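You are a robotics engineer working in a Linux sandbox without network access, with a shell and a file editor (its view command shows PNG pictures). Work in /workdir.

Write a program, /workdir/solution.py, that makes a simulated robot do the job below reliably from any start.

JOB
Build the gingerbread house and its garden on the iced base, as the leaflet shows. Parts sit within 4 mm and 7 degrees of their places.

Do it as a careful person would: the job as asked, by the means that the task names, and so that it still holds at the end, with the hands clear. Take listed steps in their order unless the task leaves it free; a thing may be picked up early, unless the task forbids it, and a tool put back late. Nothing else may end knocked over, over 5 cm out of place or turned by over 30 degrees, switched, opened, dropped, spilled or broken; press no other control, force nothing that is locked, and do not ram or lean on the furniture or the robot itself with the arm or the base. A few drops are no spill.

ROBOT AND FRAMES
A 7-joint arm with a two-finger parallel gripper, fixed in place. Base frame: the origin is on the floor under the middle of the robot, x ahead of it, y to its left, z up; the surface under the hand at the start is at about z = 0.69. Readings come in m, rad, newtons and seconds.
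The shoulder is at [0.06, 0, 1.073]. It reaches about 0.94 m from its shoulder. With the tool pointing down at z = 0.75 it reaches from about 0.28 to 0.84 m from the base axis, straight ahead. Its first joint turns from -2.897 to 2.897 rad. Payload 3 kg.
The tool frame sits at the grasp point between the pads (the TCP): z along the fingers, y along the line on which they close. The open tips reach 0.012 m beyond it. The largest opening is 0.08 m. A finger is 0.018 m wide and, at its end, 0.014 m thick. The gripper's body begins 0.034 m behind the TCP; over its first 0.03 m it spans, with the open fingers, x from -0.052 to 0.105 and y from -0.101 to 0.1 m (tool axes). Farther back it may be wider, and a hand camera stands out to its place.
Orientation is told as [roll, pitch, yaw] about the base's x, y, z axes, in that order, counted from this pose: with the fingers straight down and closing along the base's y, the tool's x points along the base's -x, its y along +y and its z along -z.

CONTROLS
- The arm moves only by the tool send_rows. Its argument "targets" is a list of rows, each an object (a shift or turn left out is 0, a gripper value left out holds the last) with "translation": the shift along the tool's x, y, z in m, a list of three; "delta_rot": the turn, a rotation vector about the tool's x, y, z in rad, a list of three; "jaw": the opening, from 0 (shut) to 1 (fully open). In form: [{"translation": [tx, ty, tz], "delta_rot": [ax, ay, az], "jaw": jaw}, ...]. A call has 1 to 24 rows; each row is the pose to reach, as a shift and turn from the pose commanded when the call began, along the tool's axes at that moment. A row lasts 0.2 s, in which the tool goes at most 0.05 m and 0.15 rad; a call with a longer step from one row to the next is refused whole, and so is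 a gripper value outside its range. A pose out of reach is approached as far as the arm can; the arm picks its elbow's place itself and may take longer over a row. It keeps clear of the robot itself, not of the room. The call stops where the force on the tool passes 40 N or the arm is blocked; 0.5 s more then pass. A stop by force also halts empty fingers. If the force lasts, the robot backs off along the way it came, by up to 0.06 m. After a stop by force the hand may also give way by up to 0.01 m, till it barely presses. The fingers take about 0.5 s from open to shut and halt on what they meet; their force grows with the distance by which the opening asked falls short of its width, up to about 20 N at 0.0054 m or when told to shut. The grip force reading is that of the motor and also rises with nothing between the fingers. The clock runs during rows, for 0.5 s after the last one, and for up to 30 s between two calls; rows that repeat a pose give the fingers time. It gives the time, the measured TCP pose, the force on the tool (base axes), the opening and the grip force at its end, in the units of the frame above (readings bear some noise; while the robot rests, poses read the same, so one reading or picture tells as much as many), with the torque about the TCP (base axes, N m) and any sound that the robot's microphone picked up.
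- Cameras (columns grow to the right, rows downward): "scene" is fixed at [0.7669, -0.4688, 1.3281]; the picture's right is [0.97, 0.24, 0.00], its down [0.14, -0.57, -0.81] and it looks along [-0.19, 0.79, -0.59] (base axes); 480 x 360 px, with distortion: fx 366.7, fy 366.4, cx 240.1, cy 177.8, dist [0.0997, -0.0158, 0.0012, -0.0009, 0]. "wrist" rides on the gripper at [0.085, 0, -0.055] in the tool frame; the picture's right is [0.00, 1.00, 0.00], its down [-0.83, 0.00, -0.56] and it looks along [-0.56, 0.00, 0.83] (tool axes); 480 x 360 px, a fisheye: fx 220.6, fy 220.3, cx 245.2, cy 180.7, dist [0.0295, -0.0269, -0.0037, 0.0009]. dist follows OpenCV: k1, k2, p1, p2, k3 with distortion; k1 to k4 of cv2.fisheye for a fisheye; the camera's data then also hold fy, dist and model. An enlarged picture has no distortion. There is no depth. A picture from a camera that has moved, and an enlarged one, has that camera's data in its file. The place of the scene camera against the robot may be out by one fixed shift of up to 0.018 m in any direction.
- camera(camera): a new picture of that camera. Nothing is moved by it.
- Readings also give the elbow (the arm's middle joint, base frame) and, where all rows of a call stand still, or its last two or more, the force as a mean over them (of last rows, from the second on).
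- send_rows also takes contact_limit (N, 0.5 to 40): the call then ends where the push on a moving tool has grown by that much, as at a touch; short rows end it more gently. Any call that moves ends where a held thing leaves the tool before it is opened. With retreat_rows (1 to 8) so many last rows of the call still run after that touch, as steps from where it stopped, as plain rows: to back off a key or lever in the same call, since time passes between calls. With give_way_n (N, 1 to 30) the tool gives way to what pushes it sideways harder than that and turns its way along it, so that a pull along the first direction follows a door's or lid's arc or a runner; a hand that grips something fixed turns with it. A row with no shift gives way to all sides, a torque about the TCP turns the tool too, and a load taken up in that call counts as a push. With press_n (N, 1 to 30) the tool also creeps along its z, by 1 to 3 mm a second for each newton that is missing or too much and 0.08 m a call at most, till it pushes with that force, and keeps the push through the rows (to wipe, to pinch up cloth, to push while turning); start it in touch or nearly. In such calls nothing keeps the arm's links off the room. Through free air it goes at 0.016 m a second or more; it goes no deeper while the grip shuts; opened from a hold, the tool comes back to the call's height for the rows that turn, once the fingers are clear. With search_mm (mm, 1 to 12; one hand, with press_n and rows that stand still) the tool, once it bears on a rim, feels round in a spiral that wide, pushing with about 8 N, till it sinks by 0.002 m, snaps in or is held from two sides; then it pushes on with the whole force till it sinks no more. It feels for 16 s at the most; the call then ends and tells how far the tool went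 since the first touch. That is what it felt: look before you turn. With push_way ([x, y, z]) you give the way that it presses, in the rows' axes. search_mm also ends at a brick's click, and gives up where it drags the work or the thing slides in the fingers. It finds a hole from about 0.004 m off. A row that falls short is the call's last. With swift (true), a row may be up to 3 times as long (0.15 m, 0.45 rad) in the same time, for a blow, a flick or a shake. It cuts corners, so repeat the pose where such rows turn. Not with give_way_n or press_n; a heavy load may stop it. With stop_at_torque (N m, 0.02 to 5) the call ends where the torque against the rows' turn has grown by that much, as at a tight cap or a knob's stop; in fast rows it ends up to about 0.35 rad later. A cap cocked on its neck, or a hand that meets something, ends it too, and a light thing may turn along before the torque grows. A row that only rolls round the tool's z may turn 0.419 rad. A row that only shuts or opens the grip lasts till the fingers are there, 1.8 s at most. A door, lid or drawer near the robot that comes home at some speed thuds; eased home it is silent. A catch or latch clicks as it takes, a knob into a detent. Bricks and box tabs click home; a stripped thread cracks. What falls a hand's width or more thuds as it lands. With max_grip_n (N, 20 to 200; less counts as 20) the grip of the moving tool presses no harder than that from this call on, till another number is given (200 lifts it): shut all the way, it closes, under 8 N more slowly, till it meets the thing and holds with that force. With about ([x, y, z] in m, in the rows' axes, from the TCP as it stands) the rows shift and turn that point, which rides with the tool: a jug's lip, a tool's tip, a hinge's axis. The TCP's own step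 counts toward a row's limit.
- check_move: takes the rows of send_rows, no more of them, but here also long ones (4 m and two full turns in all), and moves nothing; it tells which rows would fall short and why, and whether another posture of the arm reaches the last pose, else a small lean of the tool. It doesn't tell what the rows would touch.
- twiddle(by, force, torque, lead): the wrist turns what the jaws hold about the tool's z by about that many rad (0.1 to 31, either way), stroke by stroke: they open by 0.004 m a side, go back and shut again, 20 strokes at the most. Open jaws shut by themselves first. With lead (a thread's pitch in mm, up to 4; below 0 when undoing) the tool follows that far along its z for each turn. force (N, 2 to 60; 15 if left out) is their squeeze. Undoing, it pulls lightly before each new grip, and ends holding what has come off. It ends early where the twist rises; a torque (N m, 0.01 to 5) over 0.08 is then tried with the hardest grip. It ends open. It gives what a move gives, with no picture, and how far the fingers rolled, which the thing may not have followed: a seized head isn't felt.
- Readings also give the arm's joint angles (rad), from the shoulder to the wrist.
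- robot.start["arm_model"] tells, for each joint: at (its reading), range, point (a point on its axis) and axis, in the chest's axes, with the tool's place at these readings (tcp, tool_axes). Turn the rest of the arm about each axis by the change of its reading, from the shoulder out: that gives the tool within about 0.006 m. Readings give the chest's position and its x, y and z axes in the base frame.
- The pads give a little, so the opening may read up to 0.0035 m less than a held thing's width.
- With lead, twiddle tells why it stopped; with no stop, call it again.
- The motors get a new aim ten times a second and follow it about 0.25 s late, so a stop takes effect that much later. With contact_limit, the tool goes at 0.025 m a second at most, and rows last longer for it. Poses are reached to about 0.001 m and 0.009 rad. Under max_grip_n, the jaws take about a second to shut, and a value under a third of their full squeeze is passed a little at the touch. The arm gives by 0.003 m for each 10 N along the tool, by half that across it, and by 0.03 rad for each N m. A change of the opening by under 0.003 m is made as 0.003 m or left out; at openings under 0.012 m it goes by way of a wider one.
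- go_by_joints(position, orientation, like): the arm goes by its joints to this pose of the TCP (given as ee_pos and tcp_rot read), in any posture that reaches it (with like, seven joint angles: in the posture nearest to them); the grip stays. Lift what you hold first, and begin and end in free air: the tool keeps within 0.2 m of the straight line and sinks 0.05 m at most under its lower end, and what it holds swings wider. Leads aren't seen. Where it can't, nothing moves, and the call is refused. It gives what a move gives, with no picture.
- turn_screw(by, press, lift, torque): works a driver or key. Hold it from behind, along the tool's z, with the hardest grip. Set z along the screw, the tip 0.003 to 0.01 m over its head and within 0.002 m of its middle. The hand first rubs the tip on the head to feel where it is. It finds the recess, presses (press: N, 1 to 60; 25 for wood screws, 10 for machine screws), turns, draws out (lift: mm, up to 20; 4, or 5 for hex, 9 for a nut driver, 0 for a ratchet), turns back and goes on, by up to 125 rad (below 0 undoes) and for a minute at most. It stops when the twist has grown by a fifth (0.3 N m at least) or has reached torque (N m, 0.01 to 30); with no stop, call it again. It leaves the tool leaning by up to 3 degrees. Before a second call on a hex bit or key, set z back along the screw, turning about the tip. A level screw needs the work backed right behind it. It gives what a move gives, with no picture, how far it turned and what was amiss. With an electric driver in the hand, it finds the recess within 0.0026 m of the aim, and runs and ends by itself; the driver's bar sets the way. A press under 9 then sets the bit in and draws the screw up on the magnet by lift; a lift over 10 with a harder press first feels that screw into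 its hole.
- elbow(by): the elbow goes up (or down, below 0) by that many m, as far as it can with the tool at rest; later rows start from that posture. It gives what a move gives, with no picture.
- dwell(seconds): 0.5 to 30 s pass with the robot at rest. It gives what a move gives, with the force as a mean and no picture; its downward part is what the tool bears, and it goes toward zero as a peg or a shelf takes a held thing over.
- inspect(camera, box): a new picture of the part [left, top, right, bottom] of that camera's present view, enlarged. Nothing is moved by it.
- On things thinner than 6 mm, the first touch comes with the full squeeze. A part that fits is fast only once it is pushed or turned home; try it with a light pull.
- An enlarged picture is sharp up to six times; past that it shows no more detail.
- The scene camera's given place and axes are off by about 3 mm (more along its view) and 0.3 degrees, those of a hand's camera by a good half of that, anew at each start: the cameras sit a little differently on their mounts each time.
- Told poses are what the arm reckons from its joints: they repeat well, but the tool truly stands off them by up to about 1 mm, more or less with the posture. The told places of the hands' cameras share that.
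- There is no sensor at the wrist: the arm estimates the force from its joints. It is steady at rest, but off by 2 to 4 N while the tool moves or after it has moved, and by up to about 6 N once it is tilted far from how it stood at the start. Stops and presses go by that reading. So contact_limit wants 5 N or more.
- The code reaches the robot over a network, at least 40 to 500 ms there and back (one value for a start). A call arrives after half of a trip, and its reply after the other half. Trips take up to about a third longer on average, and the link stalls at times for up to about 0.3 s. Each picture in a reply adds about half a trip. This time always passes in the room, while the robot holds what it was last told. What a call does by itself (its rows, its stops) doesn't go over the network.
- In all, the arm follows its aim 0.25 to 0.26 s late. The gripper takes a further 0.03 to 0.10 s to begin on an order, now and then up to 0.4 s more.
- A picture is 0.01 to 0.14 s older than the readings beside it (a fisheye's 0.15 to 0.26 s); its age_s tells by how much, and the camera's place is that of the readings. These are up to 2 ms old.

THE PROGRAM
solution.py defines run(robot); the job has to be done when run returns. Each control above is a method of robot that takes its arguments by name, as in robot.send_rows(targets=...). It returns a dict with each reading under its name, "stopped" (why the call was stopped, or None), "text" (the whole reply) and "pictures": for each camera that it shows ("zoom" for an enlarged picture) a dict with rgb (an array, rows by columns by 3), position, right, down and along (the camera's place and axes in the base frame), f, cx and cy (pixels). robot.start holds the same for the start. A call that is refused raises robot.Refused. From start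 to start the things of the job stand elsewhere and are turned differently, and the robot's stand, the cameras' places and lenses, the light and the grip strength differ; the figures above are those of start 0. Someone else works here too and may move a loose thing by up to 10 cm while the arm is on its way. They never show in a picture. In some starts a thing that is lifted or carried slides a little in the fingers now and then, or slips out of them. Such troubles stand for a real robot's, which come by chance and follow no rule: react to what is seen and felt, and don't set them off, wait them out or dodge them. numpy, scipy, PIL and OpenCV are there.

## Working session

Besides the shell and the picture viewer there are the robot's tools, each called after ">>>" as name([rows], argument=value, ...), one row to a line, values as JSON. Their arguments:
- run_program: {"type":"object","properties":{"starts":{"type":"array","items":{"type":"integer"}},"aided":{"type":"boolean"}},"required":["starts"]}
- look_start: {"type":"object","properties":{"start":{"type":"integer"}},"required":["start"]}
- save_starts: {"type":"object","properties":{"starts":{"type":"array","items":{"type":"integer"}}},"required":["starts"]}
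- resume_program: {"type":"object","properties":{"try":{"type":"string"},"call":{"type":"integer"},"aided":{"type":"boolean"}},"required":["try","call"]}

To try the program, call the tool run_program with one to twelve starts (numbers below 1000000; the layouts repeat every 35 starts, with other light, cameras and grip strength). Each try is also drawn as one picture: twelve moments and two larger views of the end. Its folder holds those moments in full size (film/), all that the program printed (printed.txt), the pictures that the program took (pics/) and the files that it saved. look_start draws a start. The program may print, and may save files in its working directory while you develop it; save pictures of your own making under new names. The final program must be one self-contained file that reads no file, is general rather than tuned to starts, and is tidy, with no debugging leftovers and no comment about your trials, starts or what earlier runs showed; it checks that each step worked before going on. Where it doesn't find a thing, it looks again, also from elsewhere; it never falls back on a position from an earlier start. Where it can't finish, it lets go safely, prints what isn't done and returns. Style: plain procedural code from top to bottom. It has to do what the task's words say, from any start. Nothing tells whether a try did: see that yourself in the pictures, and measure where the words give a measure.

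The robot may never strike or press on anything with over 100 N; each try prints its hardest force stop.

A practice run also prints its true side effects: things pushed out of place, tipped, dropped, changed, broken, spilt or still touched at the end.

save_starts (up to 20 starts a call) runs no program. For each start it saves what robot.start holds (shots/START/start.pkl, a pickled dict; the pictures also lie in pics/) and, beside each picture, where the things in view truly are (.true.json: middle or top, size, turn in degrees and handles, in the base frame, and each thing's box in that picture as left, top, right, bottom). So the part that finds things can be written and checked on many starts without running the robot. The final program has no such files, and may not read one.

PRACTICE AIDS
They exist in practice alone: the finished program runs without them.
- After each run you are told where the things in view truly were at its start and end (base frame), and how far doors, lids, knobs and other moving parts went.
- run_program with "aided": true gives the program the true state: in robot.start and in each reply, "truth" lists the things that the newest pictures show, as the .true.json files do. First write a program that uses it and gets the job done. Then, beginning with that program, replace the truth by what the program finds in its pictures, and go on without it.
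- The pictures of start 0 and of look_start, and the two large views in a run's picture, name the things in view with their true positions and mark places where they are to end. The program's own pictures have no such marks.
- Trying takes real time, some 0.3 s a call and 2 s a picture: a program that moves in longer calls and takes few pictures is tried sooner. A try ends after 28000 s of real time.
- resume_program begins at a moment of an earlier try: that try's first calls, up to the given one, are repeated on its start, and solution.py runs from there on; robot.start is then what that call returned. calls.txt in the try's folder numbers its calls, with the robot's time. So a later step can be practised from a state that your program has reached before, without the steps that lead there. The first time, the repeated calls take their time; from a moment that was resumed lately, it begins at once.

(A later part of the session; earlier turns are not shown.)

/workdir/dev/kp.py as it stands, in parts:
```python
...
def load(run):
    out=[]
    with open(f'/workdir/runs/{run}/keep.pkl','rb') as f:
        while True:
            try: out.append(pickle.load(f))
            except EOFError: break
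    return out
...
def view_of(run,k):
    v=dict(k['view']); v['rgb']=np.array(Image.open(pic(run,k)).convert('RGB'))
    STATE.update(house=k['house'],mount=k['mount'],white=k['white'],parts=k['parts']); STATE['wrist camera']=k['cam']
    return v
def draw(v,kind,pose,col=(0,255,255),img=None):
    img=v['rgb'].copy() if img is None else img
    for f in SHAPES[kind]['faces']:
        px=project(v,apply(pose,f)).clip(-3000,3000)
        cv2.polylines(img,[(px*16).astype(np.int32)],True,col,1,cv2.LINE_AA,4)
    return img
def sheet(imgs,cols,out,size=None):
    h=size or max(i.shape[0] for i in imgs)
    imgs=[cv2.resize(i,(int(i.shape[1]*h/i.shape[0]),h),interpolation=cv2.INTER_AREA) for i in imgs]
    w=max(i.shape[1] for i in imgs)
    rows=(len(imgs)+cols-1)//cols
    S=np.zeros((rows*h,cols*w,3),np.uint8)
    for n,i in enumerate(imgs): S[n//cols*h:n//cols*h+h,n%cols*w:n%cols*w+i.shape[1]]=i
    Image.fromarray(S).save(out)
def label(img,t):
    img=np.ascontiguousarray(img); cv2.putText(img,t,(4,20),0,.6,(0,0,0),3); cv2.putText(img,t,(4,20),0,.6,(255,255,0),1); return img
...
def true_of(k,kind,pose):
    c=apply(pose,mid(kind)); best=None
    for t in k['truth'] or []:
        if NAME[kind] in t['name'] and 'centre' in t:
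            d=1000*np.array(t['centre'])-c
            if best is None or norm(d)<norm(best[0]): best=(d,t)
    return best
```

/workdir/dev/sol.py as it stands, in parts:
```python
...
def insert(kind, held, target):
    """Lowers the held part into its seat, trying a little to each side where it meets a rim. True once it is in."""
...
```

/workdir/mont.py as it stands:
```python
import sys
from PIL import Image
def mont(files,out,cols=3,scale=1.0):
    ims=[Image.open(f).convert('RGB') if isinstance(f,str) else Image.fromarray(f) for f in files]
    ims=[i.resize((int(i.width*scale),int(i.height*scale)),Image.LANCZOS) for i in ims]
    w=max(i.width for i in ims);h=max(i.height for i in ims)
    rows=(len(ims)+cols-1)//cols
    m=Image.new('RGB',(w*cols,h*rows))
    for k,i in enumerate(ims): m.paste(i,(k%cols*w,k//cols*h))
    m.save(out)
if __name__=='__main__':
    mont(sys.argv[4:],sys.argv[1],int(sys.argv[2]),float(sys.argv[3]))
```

>>> run_program(starts=[0,2,3,4,5,6,7,9,10,11,12,13], aided=true)

```text
start 0: the program ran to its end; ended at 1010 s after 659 calls; force stops 0; side effects: none; picture: runs/013_start0/film.png
truly, at the start (base frame, m): heart gable middle [0.402, 0.579, 0.762], turned -45.0 degrees; window gable middle [0.434, 0.441, 0.762], turned -45.0 degrees; house wall middle [0.307, 0.484, 0.736], turned -45.0 degrees; fence piece middle [0.257, 0.434, 0.724], turned -45.0 degrees; tree foot middle [0.788, 0.208, 0.736], turned -45.0 degrees; house wall middle [0.374, 0.381, 0.736], turned -45.0 degrees; fence piece middle [0.328, 0.335, 0.724], turned -45.0 degrees; tree foot middle [0.851, 0.144, 0.736], turned -45.0 degrees; chocolate door middle [0.505, 0.498, 0.731], turned -45.0 degrees; tree top middle [0.742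, 0.162, 0.739], turned -45.0 degrees; candy post middle [0.911, 0.084, 0.737], turned -45.0 degrees; roof panel middle [0.664, 0.077, 0.714], turned -45.0 degrees; tree top middle [0.805, 0.098, 0.739], turned -45.0 degrees; candy post middle [0.865, 0.038, 0.737], turned -45.0 degrees; roof panel middle [0.745, -0.004, 0.714], turned -45.0 degrees; red gumdrop middle [0.515, 0.063, 0.716], turned -45.0 degrees
truly, at the end (base frame, m): heart gable middle [0.604, 0.307, 0.767], turned -45.0 degrees; window gable middle [0.54, 0.243, 0.767], turned -45.0 degrees; house wall middle [0.603, 0.244, 0.741], turned -135.0 degrees; fence piece middle [0.552, 0.128, 0.729], turned -45.0 degrees; tree foot middle [0.512, 0.356, 0.741], turned -45.0 degrees; fence piece middle [0.425, 0.255, 0.729], turned -45.0 degrees; tree foot middle [0.654, 0.215, 0.741], turned -45.0 degrees; chocolate door middle [0.533, 0.236, 0.736], turned -45.0 degrees; tree top middle [0.512, 0.356, 0.757], turned 45.0 degrees; candy post middle [0.514, 0.166, 0.742], turned 45.0 degrees; roof panel middle [0.544, 0.302, 0.805], turned -45.0 degrees; tree top middle [0.654, 0.216, 0.757], turned 45.0 degrees; candy post middle [0.463, 0.217, 0.742], turned -78.0 degrees; roof panel middle [0.599, 0.248, 0.805], turned -45.0 degrees; red gumdrop middle [0.459, 0.296, 0.721], turned -107.0 degrees; yellow gumdrop middle [0.508, 0.211, 0.721], turned 95.0 degrees

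start 2: the program ran to its end; ended at 660 s after 594 calls; force stops 0; side effects: none; picture: runs/013_start2/film.png
truly, at the start (base frame, m): heart gable middle [0.367, 0.544, 0.762], turned -45.0 degrees; window gable middle [0.399, 0.406, 0.762], turned -45.0 degrees; house wall middle [0.271, 0.448, 0.736], turned -45.0 degrees; fence piece middle [0.222, 0.399, 0.724], turned -45.0 degrees; tree foot middle [0.752, 0.173, 0.736], turned -45.0 degrees; house wall middle [0.339, 0.346, 0.736], turned -45.0 degrees; fence piece middle [0.293, 0.3, 0.724], turned -45.0 degrees; tree foot middle [0.816, 0.109, 0.736], turned -45.0 degrees; chocolate door middle [0.469, 0.463, 0.731], turned -45.0 degrees; tree top middle [0.706, 0.127, 0.739], turned -45.0 degrees; candy post middle [0.876, 0.049, 0.737], turned -45.0 degrees; roof panel middle [0.629, 0.042, 0.714], turned -45.0 degrees; tree top middle [0.77, 0.063, 0.739], turned -45.0 degrees; candy post middle [0.83, 0.003, 0.737], turned -45.0 degrees; roof panel middle [0.71, -0.039, 0.714], turned -45.0 degrees; red gumdrop middle [0.48, 0.028, 0.716], turned -45.0 degrees
truly, at the end (base frame, m): heart gable middle [0.568, 0.272, 0.767], turned -45.0 degrees; window gable middle [0.504, 0.208, 0.767], turned -45.0 degrees; house wall middle [0.568, 0.209, 0.741], turned -135.0 degrees; fence piece middle [0.517, 0.093, 0.729], turned -45.0 degrees; tree foot middle [0.752, 0.173, 0.736], turned -45.0 degrees; house wall middle [0.505, 0.271, 0.741], turned -135.0 degrees; fence piece middle [0.389, 0.22, 0.729], turned -45.0 degrees; tree foot middle [0.816, 0.109, 0.736], turned -45.0 degrees; chocolate door middle [0.497, 0.201, 0.736], turned -45.0 degrees; tree top middle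 [0.706, 0.127, 0.739], turned -45.0 degrees; candy post middle [0.479, 0.131, 0.742], turned 29.0 degrees; roof panel middle [0.629, 0.042, 0.714], turned -45.0 degrees; tree top middle [0.77, 0.063, 0.739], turned -45.0 degrees; candy post middle [0.428, 0.182, 0.742], turned -75.0 degrees; roof panel middle [0.71, -0.039, 0.714], turned -45.0 degrees; red gumdrop middle [0.48, 0.028, 0.716], turned -45.0 degrees
Not done: left tree foot
Not done: right tree foot
Not done: left roof panel
Not done: right roof panel
Not done: red gumdrop

start 3: the program ran to its end; ended at 745 s after 673 calls; force stops 0; side effects: none; picture: runs/013_start3/film.png
truly, at the start (base frame, m): heart gable middle [0.367, 0.615, 0.762], turned -45.0 degrees; window gable middle [0.399, 0.477, 0.762], turned -45.0 degrees; house wall middle [0.271, 0.519, 0.736], turned -45.0 degrees; fence piece middle [0.222, 0.47, 0.724], turned -45.0 degrees; tree foot middle [0.752, 0.243, 0.736], turned -45.0 degrees; house wall middle [0.339, 0.417, 0.736], turned -45.0 degrees; fence piece middle [0.293, 0.371, 0.724], turned -45.0 degrees; tree foot middle [0.816, 0.18, 0.736], turned -45.0 degrees; chocolate door middle [0.469, 0.533, 0.731], turned -45.0 degrees; tree top middle [0.706, 0.197, 0.739], turned -45.0 degrees; candy post middle [0.876, 0.12, 0.737], turned -45.0 degrees; roof panel middle [0.629, 0.113, 0.714], turned -45.0 degrees; tree top middle [0.77, 0.134, 0.739], turned -45.0 degrees; candy post middle [0.83, 0.074, 0.737], turned -45.0 degrees; roof panel middle [0.71, 0.031, 0.714], turned -45.0 degrees; red gumdrop middle [0.48, 0.098, 0.716], turned -45.0 degrees
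truly, at the end (base frame, m): heart gable middle [0.568, 0.343, 0.766], turned -45.0 degrees; window gable middle [0.505, 0.279, 0.766], turned -45.0 degrees; house wall middle [0.568, 0.28, 0.741], turned -135.0 degrees; fence piece middle [0.517, 0.164, 0.728], turned -45.0 degrees; tree foot middle [0.752, 0.243, 0.736], turned -45.0 degrees; house wall middle [0.506, 0.342, 0.741], turned -135.0 degrees; fence piece middle [0.389, 0.291, 0.728], turned -45.0 degrees; tree foot middle [0.816, 0.18, 0.736], turned -45.0 degrees; chocolate door middle [0.477, 0.254, 0.722], turned -58.0 degrees; tree top middle [0.706, 0.197, 0.739], turned -45.0 degrees; candy post middle [0.479, 0.202, 0.742], turned 46.0 degrees; roof panel middle [0.629, 0.113, 0.714], turned -45.0 degrees; tree top middle [0.77, 0.134, 0.739], turned -45.0 degrees; candy post middle [0.428, 0.252, 0.742], turned -58.0 degrees; roof panel middle [0.71, 0.031, 0.714], turned -45.0 degrees; red gumdrop middle [0.48, 0.098, 0.716], turned -45.0 degrees
Not done: door
Not done: left tree foot
Not done: right tree foot
Not done: left roof panel
Not done: right roof panel
Not done: red gumdrop
Not done: yellow gumdrop

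start 4: the program ran to its end; ended at 800 s after 663 calls; force stops 0; side effects: none; picture: runs/013_start4/film.png
truly, at the start (base frame, m): heart gable middle [0.594, 0.075, 0.762], turned -90.0 degrees; window gable middle [0.519, -0.045, 0.762], turned -90.0 degrees; house wall middle [0.459, 0.075, 0.736], turned -90.0 degrees; fence piece middle [0.389, 0.075, 0.724], turned -90.0 degrees; tree foot middle [0.604, -0.46, 0.736], turned -90.0 degrees; house wall middle [0.434, -0.045, 0.736], turned -90.0 degrees; fence piece middle [0.369, -0.045, 0.724], turned -90.0 degrees; tree foot middle [0.604, -0.55, 0.736], turned -90.0 degrees; chocolate door middle [0.609, -0.055, 0.731], turned -90.0 degrees; tree top middle [0.539, -0.46, 0.739], turned -90.0 degrees; candy post middle [0.604, -0.635, 0.737], turned -90.0 degrees; roof panel middle [0.424, -0.465, 0.714], turned -90.0 degrees; tree top middle [0.539, -0.55, 0.739], turned -90.0 degrees; candy post middle [0.539, -0.635, 0.737], turned -90.0 degrees; roof panel middle [0.424, -0.58, 0.714], turned -90.0 degrees; red gumdrop middle [0.309, -0.37, 0.716], turned -90.0 degrees
truly, at the end (base frame, m): heart gable middle [0.544, -0.26, 0.767], turned -90.0 degrees; window gable middle [0.454, -0.26, 0.767], turned -90.0 degrees; house wall middle [0.499, -0.304, 0.741], turned -180.0 degrees; fence piece middle [0.381, -0.35, 0.729], turned -90.0 degrees; tree foot middle [0.604, -0.46, 0.736], turned -90.0 degrees; house wall middle [0.499, -0.216, 0.741], turned 180.0 degrees; fence piece middle [0.381, -0.17, 0.729], turned -90.0 degrees; tree foot middle [0.604, -0.55, 0.736], turned -90.0 degrees; chocolate door middle [0.443, -0.26, 0.736], turned -90.0 degrees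; tree top middle [0.539, -0.46, 0.739], turned -90.0 degrees; candy post middle [0.604, -0.635, 0.737], turned -90.0 degrees; roof panel middle [0.424, -0.465, 0.714], turned -90.0 degrees; tree top middle [0.539, -0.55, 0.739], turned -90.0 degrees; candy post middle [0.539, -0.635, 0.737], turned -90.0 degrees; roof panel middle [0.424, -0.58, 0.714], turned -90.0 degrees; red gumdrop middle [0.309, -0.37, 0.716], turned -90.0 degrees
Not done: left tree foot
Not done: right tree foot
Not done: left roof panel
Not done: right roof panel
Not done: red gumdrop
Not done: yellow gumdrop
Not done: purple gumdrop
Not done: left post
Not done: right post

start 5: the program ran to its end; ended at 534 s after 435 calls; force stops 1, the hardest at 46 N; side effects: none; picture: runs/013_start5/film.png
truly, at the start (base frame, m): heart gable middle [0.402, 0.579, 0.762], turned -45.0 degrees; window gable middle [0.434, 0.441, 0.762], turned -45.0 degrees; house wall middle [0.307, 0.484, 0.736], turned -45.0 degrees; fence piece middle [0.257, 0.434, 0.724], turned -45.0 degrees; tree foot middle [0.788, 0.208, 0.736], turned -45.0 degrees; house wall middle [0.374, 0.381, 0.736], turned -45.0 degrees; fence piece middle [0.328, 0.335, 0.724], turned -45.0 degrees; tree foot middle [0.851, 0.144, 0.736], turned -45.0 degrees; chocolate door middle [0.505, 0.498, 0.731], turned -45.0 degrees; tree top middle [0.742, 0.162, 0.739], turned -45.0 degrees; candy post middle [0.911, 0.084, 0.737], turned -45.0 degrees; roof panel middle [0.664, 0.077, 0.714], turned -45.0 degrees; tree top middle [0.805, 0.098, 0.739], turned -45.0 degrees; candy post middle [0.865, 0.038, 0.737], turned -45.0 degrees; roof panel middle [0.745, -0.004, 0.714], turned -45.0 degrees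; red gumdrop middle [0.515, 0.063, 0.716], turned -45.0 degrees
truly, at the end (base frame, m): heart gable middle [0.482, 0.478, 0.74], turned 17.0 degrees; window gable middle [0.433, 0.441, 0.762], turned -45.0 degrees; house wall middle [0.306, 0.483, 0.736], turned -45.0 degrees; fence piece middle [0.257, 0.433, 0.724], turned -45.0 degrees; tree foot middle [0.514, 0.353, 0.741], turned -45.0 degrees; house wall middle [0.373, 0.38, 0.736], turned -45.0 degrees; fence piece middle [0.328, 0.334, 0.724], turned -45.0 degrees; tree foot middle [0.851, 0.144, 0.736], turned -45.0 degrees; tree top middle [0.741, 0.162, 0.739], turned -45.0 degrees; candy post middle [0.515, 0.162, 0.742], turned -107.0 degrees; roof panel middle [0.664, 0.077, 0.714], turned -45.0 degrees; tree top middle [0.805, 0.098, 0.739], turned -45.0 degrees; candy post middle [0.465, 0.213, 0.742], turned -90.0 degrees; roof panel middle [0.745, -0.005, 0.714], turned -45.0 degrees; red gumdrop middle [0.461, 0.293, 0.721], turned -46.0 degrees; yellow gumdrop middle [0.42, 0.498, 0.716], turned 23.0 degrees
Not done: heart gable
Not done: window gable
Not done: left wall
Not done: right wall
Not done: door
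Not done: left tree foot
Not done: right tree foot
Not done: yellow gumdrop
Not done: left fence
Not done: right fence

start 6: the program ran to its end; ended at 658 s after 718 calls; force stops 0; side effects: none; picture: runs/013_start6/film.png
truly, at the start (base frame, m): heart gable middle [0.367, 0.544, 0.762], turned -45.0 degrees; window gable middle [0.399, 0.406, 0.762], turned -45.0 degrees; house wall middle [0.271, 0.448, 0.736], turned -45.0 degrees; fence piece middle [0.222, 0.399, 0.724], turned -45.0 degrees; tree foot middle [0.752, 0.173, 0.736], turned -45.0 degrees; house wall middle [0.339, 0.346, 0.736], turned -45.0 degrees; fence piece middle [0.293, 0.3, 0.724], turned -45.0 degrees; tree foot middle [0.816, 0.109, 0.736], turned -45.0 degrees; chocolate door middle [0.469, 0.463, 0.731], turned -45.0 degrees; tree top middle [0.706, 0.127, 0.739], turned -45.0 degrees; candy post middle [0.876, 0.049, 0.737], turned -45.0 degrees; roof panel middle [0.629, 0.042, 0.714], turned -45.0 degrees; tree top middle [0.77, 0.063, 0.739], turned -45.0 degrees; candy post middle [0.83, 0.003, 0.737], turned -45.0 degrees; roof panel middle [0.71, -0.039, 0.714], turned -45.0 degrees; red gumdrop middle [0.48, 0.028, 0.716], turned -45.0 degrees
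truly, at the end (base frame, m): heart gable middle [0.568, 0.271, 0.767], turned -45.0 degrees; window gable middle [0.505, 0.208, 0.767], turned -45.0 degrees; house wall middle [0.568, 0.209, 0.741], turned -135.0 degrees; fence piece middle [0.222, 0.399, 0.724], turned -45.0 degrees; house wall middle [0.505, 0.271, 0.741], turned -135.0 degrees; fence piece middle [0.39, 0.22, 0.729], turned -45.0 degrees; chocolate door middle [0.497, 0.201, 0.736], turned -45.0 degrees; roof panel middle [0.629, 0.042, 0.714], turned -45.0 degrees; roof panel middle [0.71, -0.039, 0.714], turned -45.0 degrees; red gumdrop middle [0.48, 0.028, 0.716], turned -45.0 degrees; yellow gumdrop middle [0.151, 0.366, 0.716], turned 10.0 degrees; purple gumdrop middle [0.526, -0.011, 0.716], turned -45.0 degrees; ridge candy stick middle [0.402, 0.105, 0.708], turned -45.0 degrees; iced base middle [0.512, 0.215, 0.711], turned -45.0 degrees; long green board middle [0.508, 0.212, 0.703], turned -45.0 degrees; house leaflet middle [0.721, 0.424, 0.823], turned -45.0 degrees
Not done: left tree foot
Not done: right tree foot
Not done: left roof panel
Not done: right roof panel
Not done: red gumdrop
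Not done: yellow gumdrop
Not done: purple gumdrop
Not done: left post
Not done: right post
Not done: right fence

start 7: the program ran to its end; ended at 576 s after 695 calls; force stops 0; side effects: none; picture: runs/013_start7/film.png
truly, at the start (base frame, m): heart gable middle [0.594, 0.075, 0.762], turned -90.0 degrees; window gable middle [0.519, -0.045, 0.762], turned -90.0 degrees; house wall middle [0.459, 0.075, 0.736], turned -90.0 degrees; fence piece middle [0.389, 0.075, 0.724], turned -90.0 degrees; tree foot middle [0.604, -0.46, 0.736], turned -90.0 degrees; house wall middle [0.434, -0.045, 0.736], turned -90.0 degrees; fence piece middle [0.369, -0.045, 0.724], turned -90.0 degrees; tree foot middle [0.604, -0.55, 0.736], turned -90.0 degrees; chocolate door middle [0.609, -0.055, 0.731], turned -90.0 degrees; tree top middle [0.539, -0.46, 0.739], turned -90.0 degrees; candy post middle [0.604, -0.635, 0.737], turned -90.0 degrees; roof panel middle [0.424, -0.465, 0.714], turned -90.0 degrees; tree top middle [0.539, -0.55, 0.739], turned -90.0 degrees; candy post middle [0.539, -0.635, 0.737], turned -90.0 degrees; roof panel middle [0.424, -0.58, 0.714], turned -90.0 degrees; red gumdrop middle [0.309, -0.37, 0.716], turned -90.0 degrees
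truly, at the end (base frame, m): heart gable middle [0.544, -0.26, 0.767], turned -90.0 degrees; window gable middle [0.453, -0.26, 0.767], turned -90.0 degrees; house wall middle [0.499, -0.305, 0.741], turned 180.0 degrees; fence piece middle [0.379, -0.35, 0.729], turned -90.0 degrees; tree foot middle [0.604, -0.46, 0.736], turned -90.0 degrees; house wall middle [0.499, -0.216, 0.741], turned -180.0 degrees; fence piece middle [0.381, -0.17, 0.729], turned -90.0 degrees; tree foot middle [0.604, -0.55, 0.736], turned -90.0 degrees; chocolate door middle [0.443, -0.26, 0.736], turned -90.0 degrees; tree top middle [0.539, -0.46, 0.739], turned -90.0 degrees; candy post middle [0.604, -0.635, 0.737], turned -90.0 degrees; roof panel middle [0.424, -0.465, 0.714], turned -90.0 degrees; tree top middle [0.539, -0.55, 0.739], turned -90.0 degrees; candy post middle [0.539, -0.635, 0.737], turned -90.0 degrees; roof panel middle [0.424, -0.58, 0.714], turned -90.0 degrees; red gumdrop middle [0.309, -0.37, 0.716], turned -90.0 degrees
Not done: left tree foot
Not done: right tree foot
Not done: left roof panel
Not done: right roof panel
Not done: red gumdrop
Not done: yellow gumdrop
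Not done: purple gumdrop
Not done: left post
Not done: right post

start 9: the program ran to its end; ended at 580 s after 640 calls; force stops 0; side effects: none; picture: runs/013_start9/film.png
truly, at the start (base frame, m): heart gable middle [0.508, -0.332, 0.762], turned -135.0 degrees; window gable middle [0.371, -0.363, 0.762], turned -135.0 degrees; house wall middle [0.413, -0.236, 0.736], turned -135.0 degrees; fence piece middle [0.363, -0.187, 0.724], turned -135.0 degrees; tree foot middle [0.137, -0.717, 0.736], turned -135.0 degrees; house wall middle [0.31, -0.303, 0.736], turned -135.0 degrees; fence piece middle [0.264, -0.257, 0.724], turned -135.0 degrees; tree foot middle [0.074, -0.781, 0.736], turned -135.0 degrees; chocolate door middle [0.427, -0.434, 0.731], turned -135.0 degrees; tree top middle [0.091, -0.671, 0.739], turned -135.0 degrees; candy post middle [0.013, -0.841, 0.737], turned -135.0 degrees; roof panel middle [0.006, -0.593, 0.714], turned -135.0 degrees; tree top middle [0.028, -0.735, 0.739], turned -135.0 degrees; candy post middle [-0.033, -0.795, 0.737], turned -135.0 degrees; roof panel middle [-0.075, -0.675, 0.714], turned -135.0 degrees; red gumdrop middle [-0.008, -0.445, 0.716], turned -135.0 degrees
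truly, at the end (base frame, m): heart gable middle [0.236, -0.533, 0.767], turned -135.0 degrees; window gable middle [0.172, -0.469, 0.767], turned -135.0 degrees; house wall middle [0.173, -0.532, 0.741], turned 135.0 degrees; fence piece middle [0.057, -0.481, 0.729], turned -135.0 degrees; tree foot middle [0.137, -0.717, 0.736], turned -135.0 degrees; house wall middle [0.235, -0.47, 0.741], turned 135.0 degrees; fence piece middle [0.185, -0.355, 0.729], turned -135.0 degrees; tree foot middle [0.074, -0.781, 0.736], turned -135.0 degrees; chocolate door middle [0.165, -0.462, 0.736], turned -135.0 degrees; tree top middle [0.091, -0.671, 0.739], turned -135.0 degrees; candy post middle [0.013, -0.841, 0.737], turned -135.0 degrees; roof panel middle [0.006, -0.593, 0.714], turned -135.0 degrees; tree top middle [0.028, -0.735, 0.739], turned -135.0 degrees; candy post middle [-0.033, -0.795, 0.737], turned -135.0 degrees; roof panel middle [-0.075, -0.675, 0.714], turned -135.0 degrees; red gumdrop middle [-0.008, -0.445, 0.716], turned -135.0 degrees
Not done: left tree foot
Not done: right tree foot
Not done: left roof panel
Not done: right roof panel
Not done: red gumdrop
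Not done: yellow gumdrop
Not done: purple gumdrop
Not done: left post
Not done: right post

start 10: the program did not end by itself; ended at 89 s after 62 calls; force stops 0; side effects: none; picture: runs/013_start10/film.png
truly, at the start (base frame, m): heart gable middle [0.402, 0.579, 0.762], turned -45.0 degrees; window gable middle [0.434, 0.441, 0.762], turned -45.0 degrees; house wall middle [0.307, 0.484, 0.736], turned -45.0 degrees; fence piece middle [0.257, 0.434, 0.724], turned -45.0 degrees; tree foot middle [0.788, 0.208, 0.736], turned -45.0 degrees; house wall middle [0.374, 0.381, 0.736], turned -45.0 degrees; fence piece middle [0.328, 0.335, 0.724], turned -45.0 degrees; tree foot middle [0.851, 0.144, 0.736], turned -45.0 degrees; chocolate door middle [0.505, 0.498, 0.731], turned -45.0 degrees; tree top middle [0.742, 0.162, 0.739], turned -45.0 degrees; candy post middle [0.911, 0.084, 0.737], turned -45.0 degrees; roof panel middle [0.664, 0.077, 0.714], turned -45.0 degrees; tree top middle [0.805, 0.098, 0.739], turned -45.0 degrees; candy post middle [0.865, 0.038, 0.737], turned -45.0 degrees; roof panel middle [0.745, -0.004, 0.714], turned -45.0 degrees; red gumdrop middle [0.515, 0.063, 0.716], turned -45.0 degrees
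truly, at the end (base frame, m): heart gable middle [0.402, 0.579, 0.762], turned -45.0 degrees; window gable middle [0.434, 0.441, 0.762], turned -45.0 degrees; house wall middle [0.307, 0.484, 0.736], turned -45.0 degrees; fence piece middle [0.257, 0.434, 0.724], turned -45.0 degrees; tree foot middle [0.788, 0.208, 0.736], turned -45.0 degrees; house wall middle [0.374, 0.381, 0.736], turned -45.0 degrees; fence piece middle [0.328, 0.335, 0.724], turned -45.0 degrees; tree foot middle [0.851, 0.144, 0.736], turned -45.0 degrees; chocolate door middle [0.505, 0.498, 0.731], turned -45.0 degrees; tree top middle [0.742, 0.162, 0.739], turned -45.0 degrees; candy post middle [0.911, 0.084, 0.737], turned -45.0 degrees; roof panel middle [0.664, 0.077, 0.714], turned -45.0 degrees; tree top middle [0.805, 0.098, 0.739], turned -45.0 degrees; red gumdrop middle [0.515, 0.063, 0.716], turned -45.0 degrees; yellow gumdrop middle [0.322, 0.235, 0.716], turned -107.0 degrees; purple gumdrop middle [0.561, 0.024, 0.716], turned -45.0 degrees

start 11: the program ran to its end; ended at 1160 s after 652 calls; force stops 0; side effects: none; picture: runs/013_start11/film.png
truly, at the start (base frame, m): heart gable middle [0.402, 0.65, 0.762], turned -45.0 degrees; window gable middle [0.434, 0.512, 0.762], turned -45.0 degrees; house wall middle [0.307, 0.554, 0.736], turned -45.0 degrees; fence piece middle [0.257, 0.505, 0.724], turned -45.0 degrees; tree foot middle [0.788, 0.279, 0.736], turned -45.0 degrees; house wall middle [0.374, 0.452, 0.736], turned -45.0 degrees; fence piece middle [0.328, 0.406, 0.724], turned -45.0 degrees; tree foot middle [0.851, 0.215, 0.736], turned -45.0 degrees; chocolate door middle [0.505, 0.569, 0.731], turned -45.0 degrees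; tree top middle [0.742, 0.233, 0.739], turned -45.0 degrees; candy post middle [0.911, 0.155, 0.737], turned -45.0 degrees; roof panel middle [0.664, 0.148, 0.714], turned -45.0 degrees; tree top middle [0.805, 0.169, 0.739], turned -45.0 degrees; candy post middle [0.865, 0.109, 0.737], turned -45.0 degrees; roof panel middle [0.745, 0.067, 0.714], turned -45.0 degrees; red gumdrop middle [0.515, 0.134, 0.716], turned -45.0 degrees
truly, at the end (base frame, m): heart gable middle [0.603, 0.378, 0.767], turned -45.0 degrees; window gable middle [0.54, 0.314, 0.767], turned -45.0 degrees; house wall middle [0.603, 0.315, 0.741], turned -135.0 degrees; fence piece middle [0.552, 0.198, 0.729], turned -45.0 degrees; tree foot middle [0.512, 0.427, 0.741], turned -45.0 degrees; fence piece middle [0.425, 0.326, 0.729], turned -45.0 degrees; tree foot middle [0.653, 0.286, 0.741], turned -45.0 degrees; chocolate door middle [0.533, 0.307, 0.736], turned -45.0 degrees; tree top middle [0.512, 0.427, 0.757], turned 45.0 degrees; candy post middle [0.514, 0.237, 0.742], turned 46.0 degrees; roof panel middle [0.545, 0.373, 0.805], turned -45.0 degrees; tree top middle [0.653, 0.286, 0.757], turned 45.0 degrees; candy post middle [0.463, 0.288, 0.742], turned -87.0 degrees; roof panel middle [0.598, 0.319, 0.805], turned -45.0 degrees; red gumdrop middle [0.459, 0.368, 0.721], turned -102.0 degrees; yellow gumdrop middle [0.509, 0.282, 0.721], turned -3.0 degrees

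start 12: the program ran to its end; ended at 506 s after 672 calls; force stops 0; side effects: none; picture: runs/013_start12/film.png
truly, at the start (base frame, m): heart gable middle [0.332, 0.721, 0.762], turned -45.0 degrees; window gable middle [0.363, 0.583, 0.762], turned -45.0 degrees; house wall middle [0.236, 0.625, 0.736], turned -45.0 degrees; fence piece middle [0.187, 0.576, 0.724], turned -45.0 degrees; tree foot middle [0.717, 0.349, 0.736], turned -45.0 degrees; house wall middle [0.303, 0.523, 0.736], turned -45.0 degrees; fence piece middle [0.257, 0.477, 0.724], turned -45.0 degrees; tree foot middle [0.781, 0.286, 0.736], turned -45.0 degrees; chocolate door middle [0.434, 0.639, 0.731], turned -45.0 degrees; tree top middle [0.671, 0.303, 0.739], turned -45.0 degrees; candy post middle [0.841, 0.226, 0.737], turned -45.0 degrees; roof panel middle [0.593, 0.218, 0.714], turned -45.0 degrees; tree top middle [0.735, 0.24, 0.739], turned -45.0 degrees; candy post middle [0.795, 0.18, 0.737], turned -45.0 degrees; roof panel middle [0.675, 0.137, 0.714], turned -45.0 degrees; red gumdrop middle [0.445, 0.204, 0.716], turned -45.0 degrees
truly, at the end (base frame, m): heart gable middle [0.533, 0.448, 0.767], turned -45.0 degrees; window gable middle [0.469, 0.385, 0.767], turned -45.0 degrees; house wall middle [0.533, 0.385, 0.741], turned -135.0 degrees; fence piece middle [0.187, 0.576, 0.724], turned -45.0 degrees; tree foot middle [0.717, 0.349, 0.736], turned -45.0 degrees; house wall middle [0.47, 0.447, 0.741], turned -135.0 degrees; fence piece middle [0.257, 0.477, 0.724], turned -45.0 degrees; tree foot middle [0.781, 0.286, 0.736], turned -45.0 degrees; chocolate door middle [0.462, 0.377, 0.736], turned -45.0 degrees; tree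 top middle [0.671, 0.303, 0.739], turned -45.0 degrees; candy post middle [0.841, 0.226, 0.737], turned -45.0 degrees; roof panel middle [0.593, 0.218, 0.714], turned -45.0 degrees; tree top middle [0.735, 0.24, 0.739], turned -45.0 degrees; candy post middle [0.795, 0.18, 0.737], turned -45.0 degrees; roof panel middle [0.675, 0.137, 0.714], turned -45.0 degrees; red gumdrop middle [0.445, 0.204, 0.716], turned -45.0 degrees
Not done: left tree foot
Not done: right tree foot
Not done: left roof panel
Not done: right roof panel
Not done: red gumdrop
Not done: yellow gumdrop
Not done: purple gumdrop
Not done: left post
Not done: right post
Not done: left fence
Not done: right fence

start 13: the program ran to its end; ended at 971 s after 596 calls; force stops 0; side effects: none; picture: runs/013_start13/film.png
truly, at the start (base frame, m): heart gable middle [0.438, 0.544, 0.762], turned -45.0 degrees; window gable middle [0.47, 0.406, 0.762], turned -45.0 degrees; house wall middle [0.342, 0.448, 0.736], turned -45.0 degrees; fence piece middle [0.293, 0.399, 0.724], turned -45.0 degrees; tree foot middle [0.823, 0.173, 0.736], turned -45.0 degrees; house wall middle [0.409, 0.346, 0.736], turned -45.0 degrees; fence piece middle [0.363, 0.3, 0.724], turned -45.0 degrees; tree foot middle [0.887, 0.109, 0.736], turned -45.0 degrees; chocolate door middle [0.54, 0.462, 0.731], turned -45.0 degrees; tree top middle [0.777, 0.127, 0.739], turned -45.0 degrees; candy post middle [0.947, 0.049, 0.737], turned -45.0 degrees; roof panel middle [0.699, 0.042, 0.714], turned -45.0 degrees; tree top middle [0.841, 0.063, 0.739], turned -45.0 degrees; candy post middle [0.901, 0.003, 0.737], turned -45.0 degrees; roof panel middle [0.781, -0.04, 0.714], turned -45.0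 degrees; red gumdrop middle [0.551, 0.028, 0.716], turned -45.0 degrees
truly, at the end (base frame, m): heart gable middle [0.64, 0.272, 0.767], turned -45.0 degrees; window gable middle [0.575, 0.208, 0.767], turned -45.0 degrees; house wall middle [0.639, 0.209, 0.741], turned -135.0 degrees; fence piece middle [0.588, 0.093, 0.729], turned -45.0 degrees; tree foot middle [0.548, 0.321, 0.741], turned -45.0 degrees; fence piece middle [0.46, 0.22, 0.729], turned -45.0 degrees; tree foot middle [0.887, 0.109, 0.736], turned -45.0 degrees; chocolate door middle [0.568, 0.2, 0.736], turned -45.0 degrees; tree top middle [0.548, 0.321, 0.757], turned -135.0 degrees; candy post middle [0.55, 0.131, 0.742], turned 22.0 degrees; roof panel middle [0.581, 0.267, 0.805], turned -45.0 degrees; tree top middle [0.841, 0.063, 0.739], turned -45.0 degrees; candy post middle [0.498, 0.182, 0.742], turned -78.0 degrees; roof panel middle [0.635, 0.213, 0.805], turned -45.0 degrees; red gumdrop middle [0.494, 0.262, 0.721], turned -95.0 degrees; yellow gumdrop middle [0.543, 0.176, 0.721], turned 125.0 degrees
Not done: right tree foot
```

```bash
cd /workdir; tail -5 runs/013_start10/printed.txt; for s in 0 2 3 4 5 6 7 9 11 12 13; do echo "== $s: $(grep -E 'LOST|GONE|pick failed|left the tool|sound' runs/013_start$s/log.txt | cut -c1-110 | tr '\n' ';') $(tail -1 runs/013_start$s/log.txt | cut -c1-40)"; done; sed -n '/===== door/,/===== right tree foot/p' runs/013_start4/log.txt | cut -c1-200 | head -30
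```

```text
== 0:  real 1663.6691977977753 sim 1009.5
== 2:  real 1405.8983891010284 sim 659.5
== 3:  real 1567.032458305359 sim 744.3
== 4: GONE; real 1531.7842507362366 sim 799.1
== 5: GONE;GONE;pick failed time_s: 354.9;pick failed time_s: 370.1;pick failed time_s: 384.8; real 1169.4474906921387 sim 533.7
== 6: GONE; real 1446.5340423583984 sim 656.0
== 7: GONE; real 1367.8087253570557 sim 575.4
== 9:  real 1399.5131628513336 sim 579.5
== 11:  real 1820.50585770607 sim 1158.5
== 12:  real 1296.4796168804169 sim 505.1
== 13:  real 1594.6135671138763 sim 969.9
===== door 0 320.0
plan 14.6 22 0 1 room 10.0 8.2
look 0.57 [ 0.25  1.04  0.   -0.   -0.   76.  ]
plan 13.8 22 0 1 room 10.0 8.2
spots [597. -55. 739. 180.  30.] [ 432. -260.  744.  180.   30.]
grip [-0.29  0.13  0.15 -7.   -3.    3.  ] 26.700000000000003 17.9 [1.1, 0.0, 0.6] [-0.913, 0.838, 0.628, 2.115, -2.33, 0.257, -1.407]
carried True 26.700000000000003 [-1.756, 0.773, 0.747, 2.334, -2.499, 0.016, -1.859]
hover True [-0.25  0.2  20.84 -2.   -1.   -4.  ] [-1.9, -1.5, -0.6]
insert (0, 0) [ 0.24  0.28 -0.36 -2.   -1.   -4.  ] False [-0.8, -1.7, 3.2] [0.14, 0.2, 0.15] 26.700000000000003
base [-0.09 -0.45  0.   -0.    0.   -0.  ] 331 331
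===== left tree foot 0 372.4
plan 1.1 3 1 1 room 8.0 10.0
  #209 check: would fall short: row 1, 2, 3, 4, 5, 6 (row 1: joint 5, 6 at its end (1 is at the shoulder); short by 0.076 m and 0.384 
plan 1.7 5 1 1 room 8.0 10.0
  #210 check: would fall short: row 1, 2, 3, 4, 5, 6 (row 1: joint 5, 6 at its end (1 is at the shoulder); short by 0.077 m and 0.384 
plan 2.3 3 1 0 room 8.0 10.0
  #211 check: would fall short: row 1, 2, 3, 4, 5, 6, 7, 8 (row 1: joint 5, 6 at its end (1 is at the shoulder); short by 0.076 m and 
plan 2.3 3 0 0 room 8.0 10.0
  #212 check: would fall short: row 1, 2, 3, 4, 5, 6, 7, 8 (row 1: joint 5, 6 at its end (1 is at the shoulder); short by 0.004 m and 
plan 2.9 5 1 0 room 8.0 10.0
  #213 check: would fall short: row 1, 2, 3, 4, 5, 6, 7, 8 (row 1: joint 5, 6 at its end (1 is at the shoulder); short by 0.077 m and 
plan 2.9 4 0 0 room 8.0 10.0
  #214 check: would fall short: row 1, 2, 3, 4, 5, 6, 7, 8 (row 1: joint 5, 6 at its end (1 is at the shoulder); short by 0.004 m and 
plan 3.1 15 1 1 room 8.5 10.0
  #215 check: would fall short: row 1, 2, 3, 4, 5, 6 (row 1: joint 5, 6 at its end (1 is at the shoulder); short by 0.101 m and 0.541 
plan 3.5 3 0 1 room 8.0 10.0
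  #216 check: would fall short: row 1, 2, 3, 4, 5, 6, 7, 8, 9, 10 (row 1: joint 5, 6 at its end (1 is at the shoulder); short by 0.004
plan 3.9 17 1 1 room 9.5 10.0
  #217 check: would fall short: row 1, 2, 3, 4, 5, 6 (row 1: joint 5, 6 at its end (1 is at the shoulder); short by 0.103 m and 0.559 
plan 4.1 4 0 1 room 8.0 10.0
```

```bash
cd /workdir && cat runs/013_start10/printed.txt | tail; tail -5 runs/013_start10/log.txt | cut -c1-200; tail -3 runs/013_start10/calls.txt; echo; cut -c1-220 runs/013_start5/log.txt | head -40
```

```text
tree top [0.53, 0.52, 0.05]
roof panel [0.7, 0.67, 0.2, 0.18]
ridge stick [0.97, 0.5, 0.49, 0.27]
post [0.84, 0.81]
red gumdrop [0.93]
60 85.8 s check_move
61 88.3 s send_rows
62 88.8 s camera

gable [0.85, 0.12, 0.53, 0.15]
wall [0.53, 0.15, 0.44, 0.13]
door [0.43, 0.16, 0.19, 0.07]
fence [0.83, 0.66, 0.2, 0.22]
tree foot [0.77, 0.75, 0.26, 0.25]
tree top [0.48, 0.5, 0.05]
roof panel [0.57, 0.57, 0.16, 0.17]
ridge stick [0.98, 0.49, 0.49, 0.26]
post [0.83, 0.79]
red gumdrop [0.94]
yellow gumdrop [0.61]
purple gumdrop [0.92]
===== heart gable 0 63.6
plan 0.0 0 1 1 room 10.5 10.5
look 1.0 [  0.23  -1.85  -0.     0.     0.   -16.  ]
plan 0.0 0 1 1 room 10.5 10.5
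spots [404. 578. 797. 135.   0.] [605. 306. 802. 135.   0.]
grip [ 0.4   0.64  0.55 -2.   -1.    1.  ] 7.2 23.1 [0.8, 0.9, -1.2] [0.635, 0.824, 0.452, 1.677, -0.485, 0.757, -1.035]
carried True 6.6 [0.077, 0.616, 0.45, 1.915, -0.401, 0.702, -1.58]
  #81 send_rows: stopped in row 4: the force on the tool changed by as much a {}
hover False [-1.17  0.3  31.96  2.   -0.   -5.  ] [-0.3, 0.5, -1.6]
base [ 0.38  0.12  0.   -0.   -0.    0.  ] 572 572
===== window gable 0 97.3
===== left wall 0 99.0
===== right wall 0 100.2
===== door 0 103.4
plan 3.4 0 0 0 room 10.0 10.0
look 0.4 [-0.8   1.24  0.    0.   -0.   36.  ]
plan 3.0 0 0 0 room 10.0 10.0
spots [501. 489. 740. 226.   0.] [540. 241. 745.  45.  -0.]
  #98 send_rows: stopped in row 6: the force on the tool passed its limit at  {'stops so far': '1, the hardest at 46 N'}
===== door 1 116.0
plan 3.0 0 0 0 room 10.0 10.0
  #100 check: would fall short: row 6, 7 (row 6: joint 7 at its end (1 is at the shoulder); short by 0.033 m and 2.094 rad; another po
plan 3.0 1 0 0 room 10.0 10.0
  #101 check: would fall short: row 6, 7 (row 6: joint 7 at its end (1 is at the shoulder); short by 0.036 m and 2.077 rad; another po
plan 3.3 2 0 0 room 10.0 10.0
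  #102 check: would fall short: row 6, 7 (row 6: joint 7 at its end (1 is at the shoulder); short by 0.033 m and 2.094 rad; another po
plan 3.3 3 0 0 room 10.0 10.0
  #103 check: would fall short: row 6, 7 (row 6: joint 7 at its end (1 is at the shoulder); short by 0.037 m and 2.077 rad; another po
```

```bash
cd /workdir && cat > dev/slips.py <<'E'
import sys; sys.path.insert(0,'/workdir/dev')
from kp import *
n=0
for run in sys.argv[1:]:
    run=run.rstrip('/').split('/')[-1]
    try: K=load(run)
    except Exception: continue
    for k in K:
        if k['label'] in('lifted','lead','hover scene'):
            pose=k['view']['tool']@k['held']
            r=true_of(k,k['kind'],pose)
            want=np.degrees(np.arccos(min(1,pose[2,2])))
            cur=(k['view']['tool'][:3,:3].T@r[0],r[1]['tilt']-want) if r and norm(r[0])<30 else None
            if k['label']=='lifted': first=cur
            if k['label']=='hover scene' and cur and first:
                n+=1
                if norm(cur[0]-first[0])>1.9 or abs(cur[1]-first[1])>1.6 or norm(cur[0])>2.7 or abs(cur[1])>2.1:
                    print(run,k['call'],'%-12s'%k['kind'],first[0].round(1),round(first[1],1),'->',cur[0].round(1),round(cur[1],1),'gravity',(-k['view']['tool'][2,:3]).round(1))
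print(n,'carries')
E
python3 dev/slips.py runs/012* runs/013*
```

```text
012_start0 127 wall         [ 2.3  0.6 -0.8] -0.1 -> [ 2.2  0.  -0.6] 1.6 gravity [-0. -0.  1.]
012_start0 532 roof panel   [ 0.5  0.4 -0.2] -0.1 -> [2.5 0.8 2.4] -4.3 gravity [0.7 0.  0.7]
012_start1 326 roof panel   [ 1.2 -0.   0.5] -0.0 -> [ 2.  -0.   2.2] -1.9 gravity [0.7 0.  0.7]
013_start13 104 gable        [-2.  -0.6 -0.9] -0.1 -> [-2.5  0.3 -1.9] -0.1 gravity [-0.  0.  1.]
013_start3 573 post         [ 1.2  1.  -1.9] -0.0 -> [-0.3 -0.5 -0.6] 0.6 gravity [ 0.2 -0.   1. ]
013_start3 601 post         [ 0.7  1.1 -1.4] 0.8 -> [-1.2 -0.8 -1.8] 0.4 gravity [0.5 0.  0.9]
013_start5 197 tree foot    [-1.3 -0.1  1.2] -0.3 -> [-1.5  0.1  9.1] -0.5 gravity [0. 0. 1.]
144 carries
```

```bash
cd /workdir && cat > dev/show.py <<'E'
import sys; sys.path.insert(0,'/workdir/dev')
from kp import *
run=sys.argv[1]; lo,hi=int(sys.argv[2]),int(sys.argv[3]); ims=[]
labels=sys.argv[4].split(',') if len(sys.argv)>4 and sys.argv[4] else None
for k in load(run):
    if lo<=k['call']<=hi and (not labels or k['label'] in labels):
        v=view_of(run,k); im=v['rgb'].copy()
        pose=v['tool']@k['held'] if 'held' in k else k.get('pose',k.get('target'))
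        if pose is not None and 'kind' in k:
            im=draw(v,k['kind'],pose); r=true_of(k,k['kind'],pose)
            if r: print(k['call'],k['label'],k['kind'],(v['tool'][:3,:3].T@r[0]).round(1),'tilt',r[1]['tilt'],'gap',round(v['gap'],1))
        ims.append(label(im,k['label']+' %d'%k['call']))
sheet(ims,int(sys.argv[5]) if len(sys.argv)>5 else 4,'/tmp/a.png',int(sys.argv[6]) if len(sys.argv)>6 else 330)
E
python3 dev/show.py 013_start5 75 86 lifted,lead,hover,'hover scene'; cp /tmp/a.png /tmp/b.png;  python3 dev/show.py 013_start5 185 200 lifted,lead,hover,'hover scene'; python3 mont.py /tmp/c.png 1 1 /tmp/b.png /tmp/a.png; grep -E "=====|^grip|^carried|^hover|^insert" runs/013_start5/log.txt | cut -c1-100 | tail -48
```

```text
78 lifted gable [-0.8 -0.1  0.3] tilt 0 gap 7.2
80 lead gable [-53.8  -3.8  14.1] tilt 49 gap 6.6
82 hover gable [-54.8  -3.1  11.7] tilt 51 gap 6.6
83 hover scene gable [-54.8  -3.1  11.7] tilt 51 gap 6.6
192 lifted tree foot [-1.3 -0.1  1.2] tilt 0 gap 5.4
194 lead tree foot [-1.7  0.   8.8] tilt 0 gap 5.4
196 hover tree foot [-1.5  0.1  9.1] tilt 0 gap 5.4
197 hover scene tree foot [-1.5  0.1  9.1] tilt 0 gap 5.4
===== heart gable 0 63.6
grip [ 0.4   0.64  0.55 -2.   -1.    1.  ] 7.2 23.1 [0.8, 0.9, -1.2] [0.635, 0.824, 0.452, 1.677, -0
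carried True 6.6 [0.077, 0.616, 0.45, 1.915, -0.401, 0.702, -1.58]
hover False [-1.17  0.3  31.96  2.   -0.   -5.  ] [-0.3, 0.5, -1.6]
===== window gable 0 97.3
===== left wall 0 99.0
===== right wall 0 100.2
===== door 0 103.4
===== door 1 116.0
===== door 2 148.7
===== left tree foot 0 201.6
grip [-0.23 -0.15  0.21  7.   -3.    5.  ] 5.4 19.9 [0.5, 0.0, 0.1] [0.382, 1.124, -0.162, 1.141, 0.
carried True 5.4 [0.771, 0.548, -0.099, 2.114, 0.119, 0.475, -1.77]
hover True [-0.55 -0.12 23.24 -9.   -0.   -3.  ] [-0.5, 0.1, -0.9]
insert (0, 0) [ 0.29 -0.32  8.94 -9.   -4.   -3.  ] True [0.0, 0.7, 1.3] [-0.23, -0.14, 0.05] 5.4
insert (0, 1) [-0.4   1.07  8.94 -2.   -0.   -2.  ] True [1.2, 1.2, 0.8] [-0.04, -0.04, -0.06] 5.4
insert (0, -1) [ 0.25 -1.31  8.94  0.   -0.   -3.  ] True [0.1, 0.2, 0.5] [-0.08, 0.0, -0.1] 5.4
insert (1.5, 0) [ 1.83 -0.29  8.94  2.   -2.   -3.  ] True [1.5, -1.2, 0.2] [-0.1, -0.12, 0.05] 5.4
insert (-1.5, 0) [ -1.45  -0.18   9.34  -6.   -12.    -1.  ] True [-1.1, 2.0, -1.2] [0.09, 0.21, -0.
insert (3, 0) [ 3.54  0.12  8.95  6.    2.   -3.  ] True [2.6, -1.2, 1.0] [-0.18, -0.02, 0.11] 5.4
insert (-3, 0) [ -3.14  -0.61   9.24   0.   -12.    -1.  ] True [-2.5, 2.1, 1.7] [0.15, 0.07, 0.1] 5
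===== right tree foot 0 286.9
===== red gumdrop 0 289.2
grip [-0.82 -0.15  0.73  3.    4.    3.  ] 16.8 17.9 [0.4, -0.3, -1.4] [0.22, 0.536, -0.054, 2.456, 
carried True 16.8 [0.778, 0.473, -0.122, 2.37, 0.154, 0.307, -1.04]
hover True [-2.56 -0.03 20.48 -3.    4.   -3.  ] [-0.1, 1.1, -0.7]
insert (0, 0) [ 0.25 -0.3   2.88 -3.    4.   -3.  ] False [0.1, 0.7, 0.0] [-0.12, 0.0, 0.14] 16.8
===== yellow gumdrop 0 341.8
===== yellow gumdrop 1 358.2
===== yellow gumdrop 2 373.1
===== purple gumdrop 0 387.8
grip [-0.17 -0.24  0.19 -6.    0.    3.  ] 16.8 18.7 [0.2, 0.8, -1.0] [0.267, 0.6, -0.166, 2.3, 0.37
carried True 16.8 [0.522, 0.592, -0.211, 2.145, 0.307, 0.435, -0.974]
hover True [-0.37 -0.36 18.94 10.   -5.   -2.  ] [0.3, 0.4, 0.6]
insert (0, 0) [ 0.11 -0.18  2.34 10.   -5.   -2.  ] False [-0.8, 0.0, 0.7] [0.07, -0.13, 0.14] 16.8
===== left post 0 423.7
grip [ 0.29 -0.18 -0.66 -3.    6.    4.  ] 14.7 19.4 [0.3, 0.0, -0.3] [0.168, 1.1, -0.133, 1.349, 0.
carried True 14.7 [1.888, 0.841, -1.037, 2.524, 0.716, 0.302, 1.079]
hover True [ 0.64 -0.58 19.77 -2.    6.    4.  ] [-0.3, -0.7, -0.8]
insert (0, 0) [ 0.05  0.54  0.07 -2.    6.    4.  ] False [-1.2, -2.0, 3.1] [0.16, 0.16, 0.26] 14.7
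===== right post 0 466.0
grip [ 0.01 -0.2   0.34 -6.    1.    3.  ] 14.7 19.3 [-0.2, -1.2, -0.5] [0.309, 1.356, -0.396, 0.883
carried True 14.7 [1.744, 0.962, -1.033, 2.438, 1.014, 0.319, 0.724]
hover True [-0.22 -0.45 19.42 -2.    3.    3.  ] [1.4, -0.4, -0.5]
insert (0, 0) [ 0.32  0.26  0.32 -2.    3.    1.  ] False [-0.7, -0.2, 2.8] [-0.07, -0.03, 0.02] 14.
===== left fence 0 508.6
===== right fence 0 511.1
```

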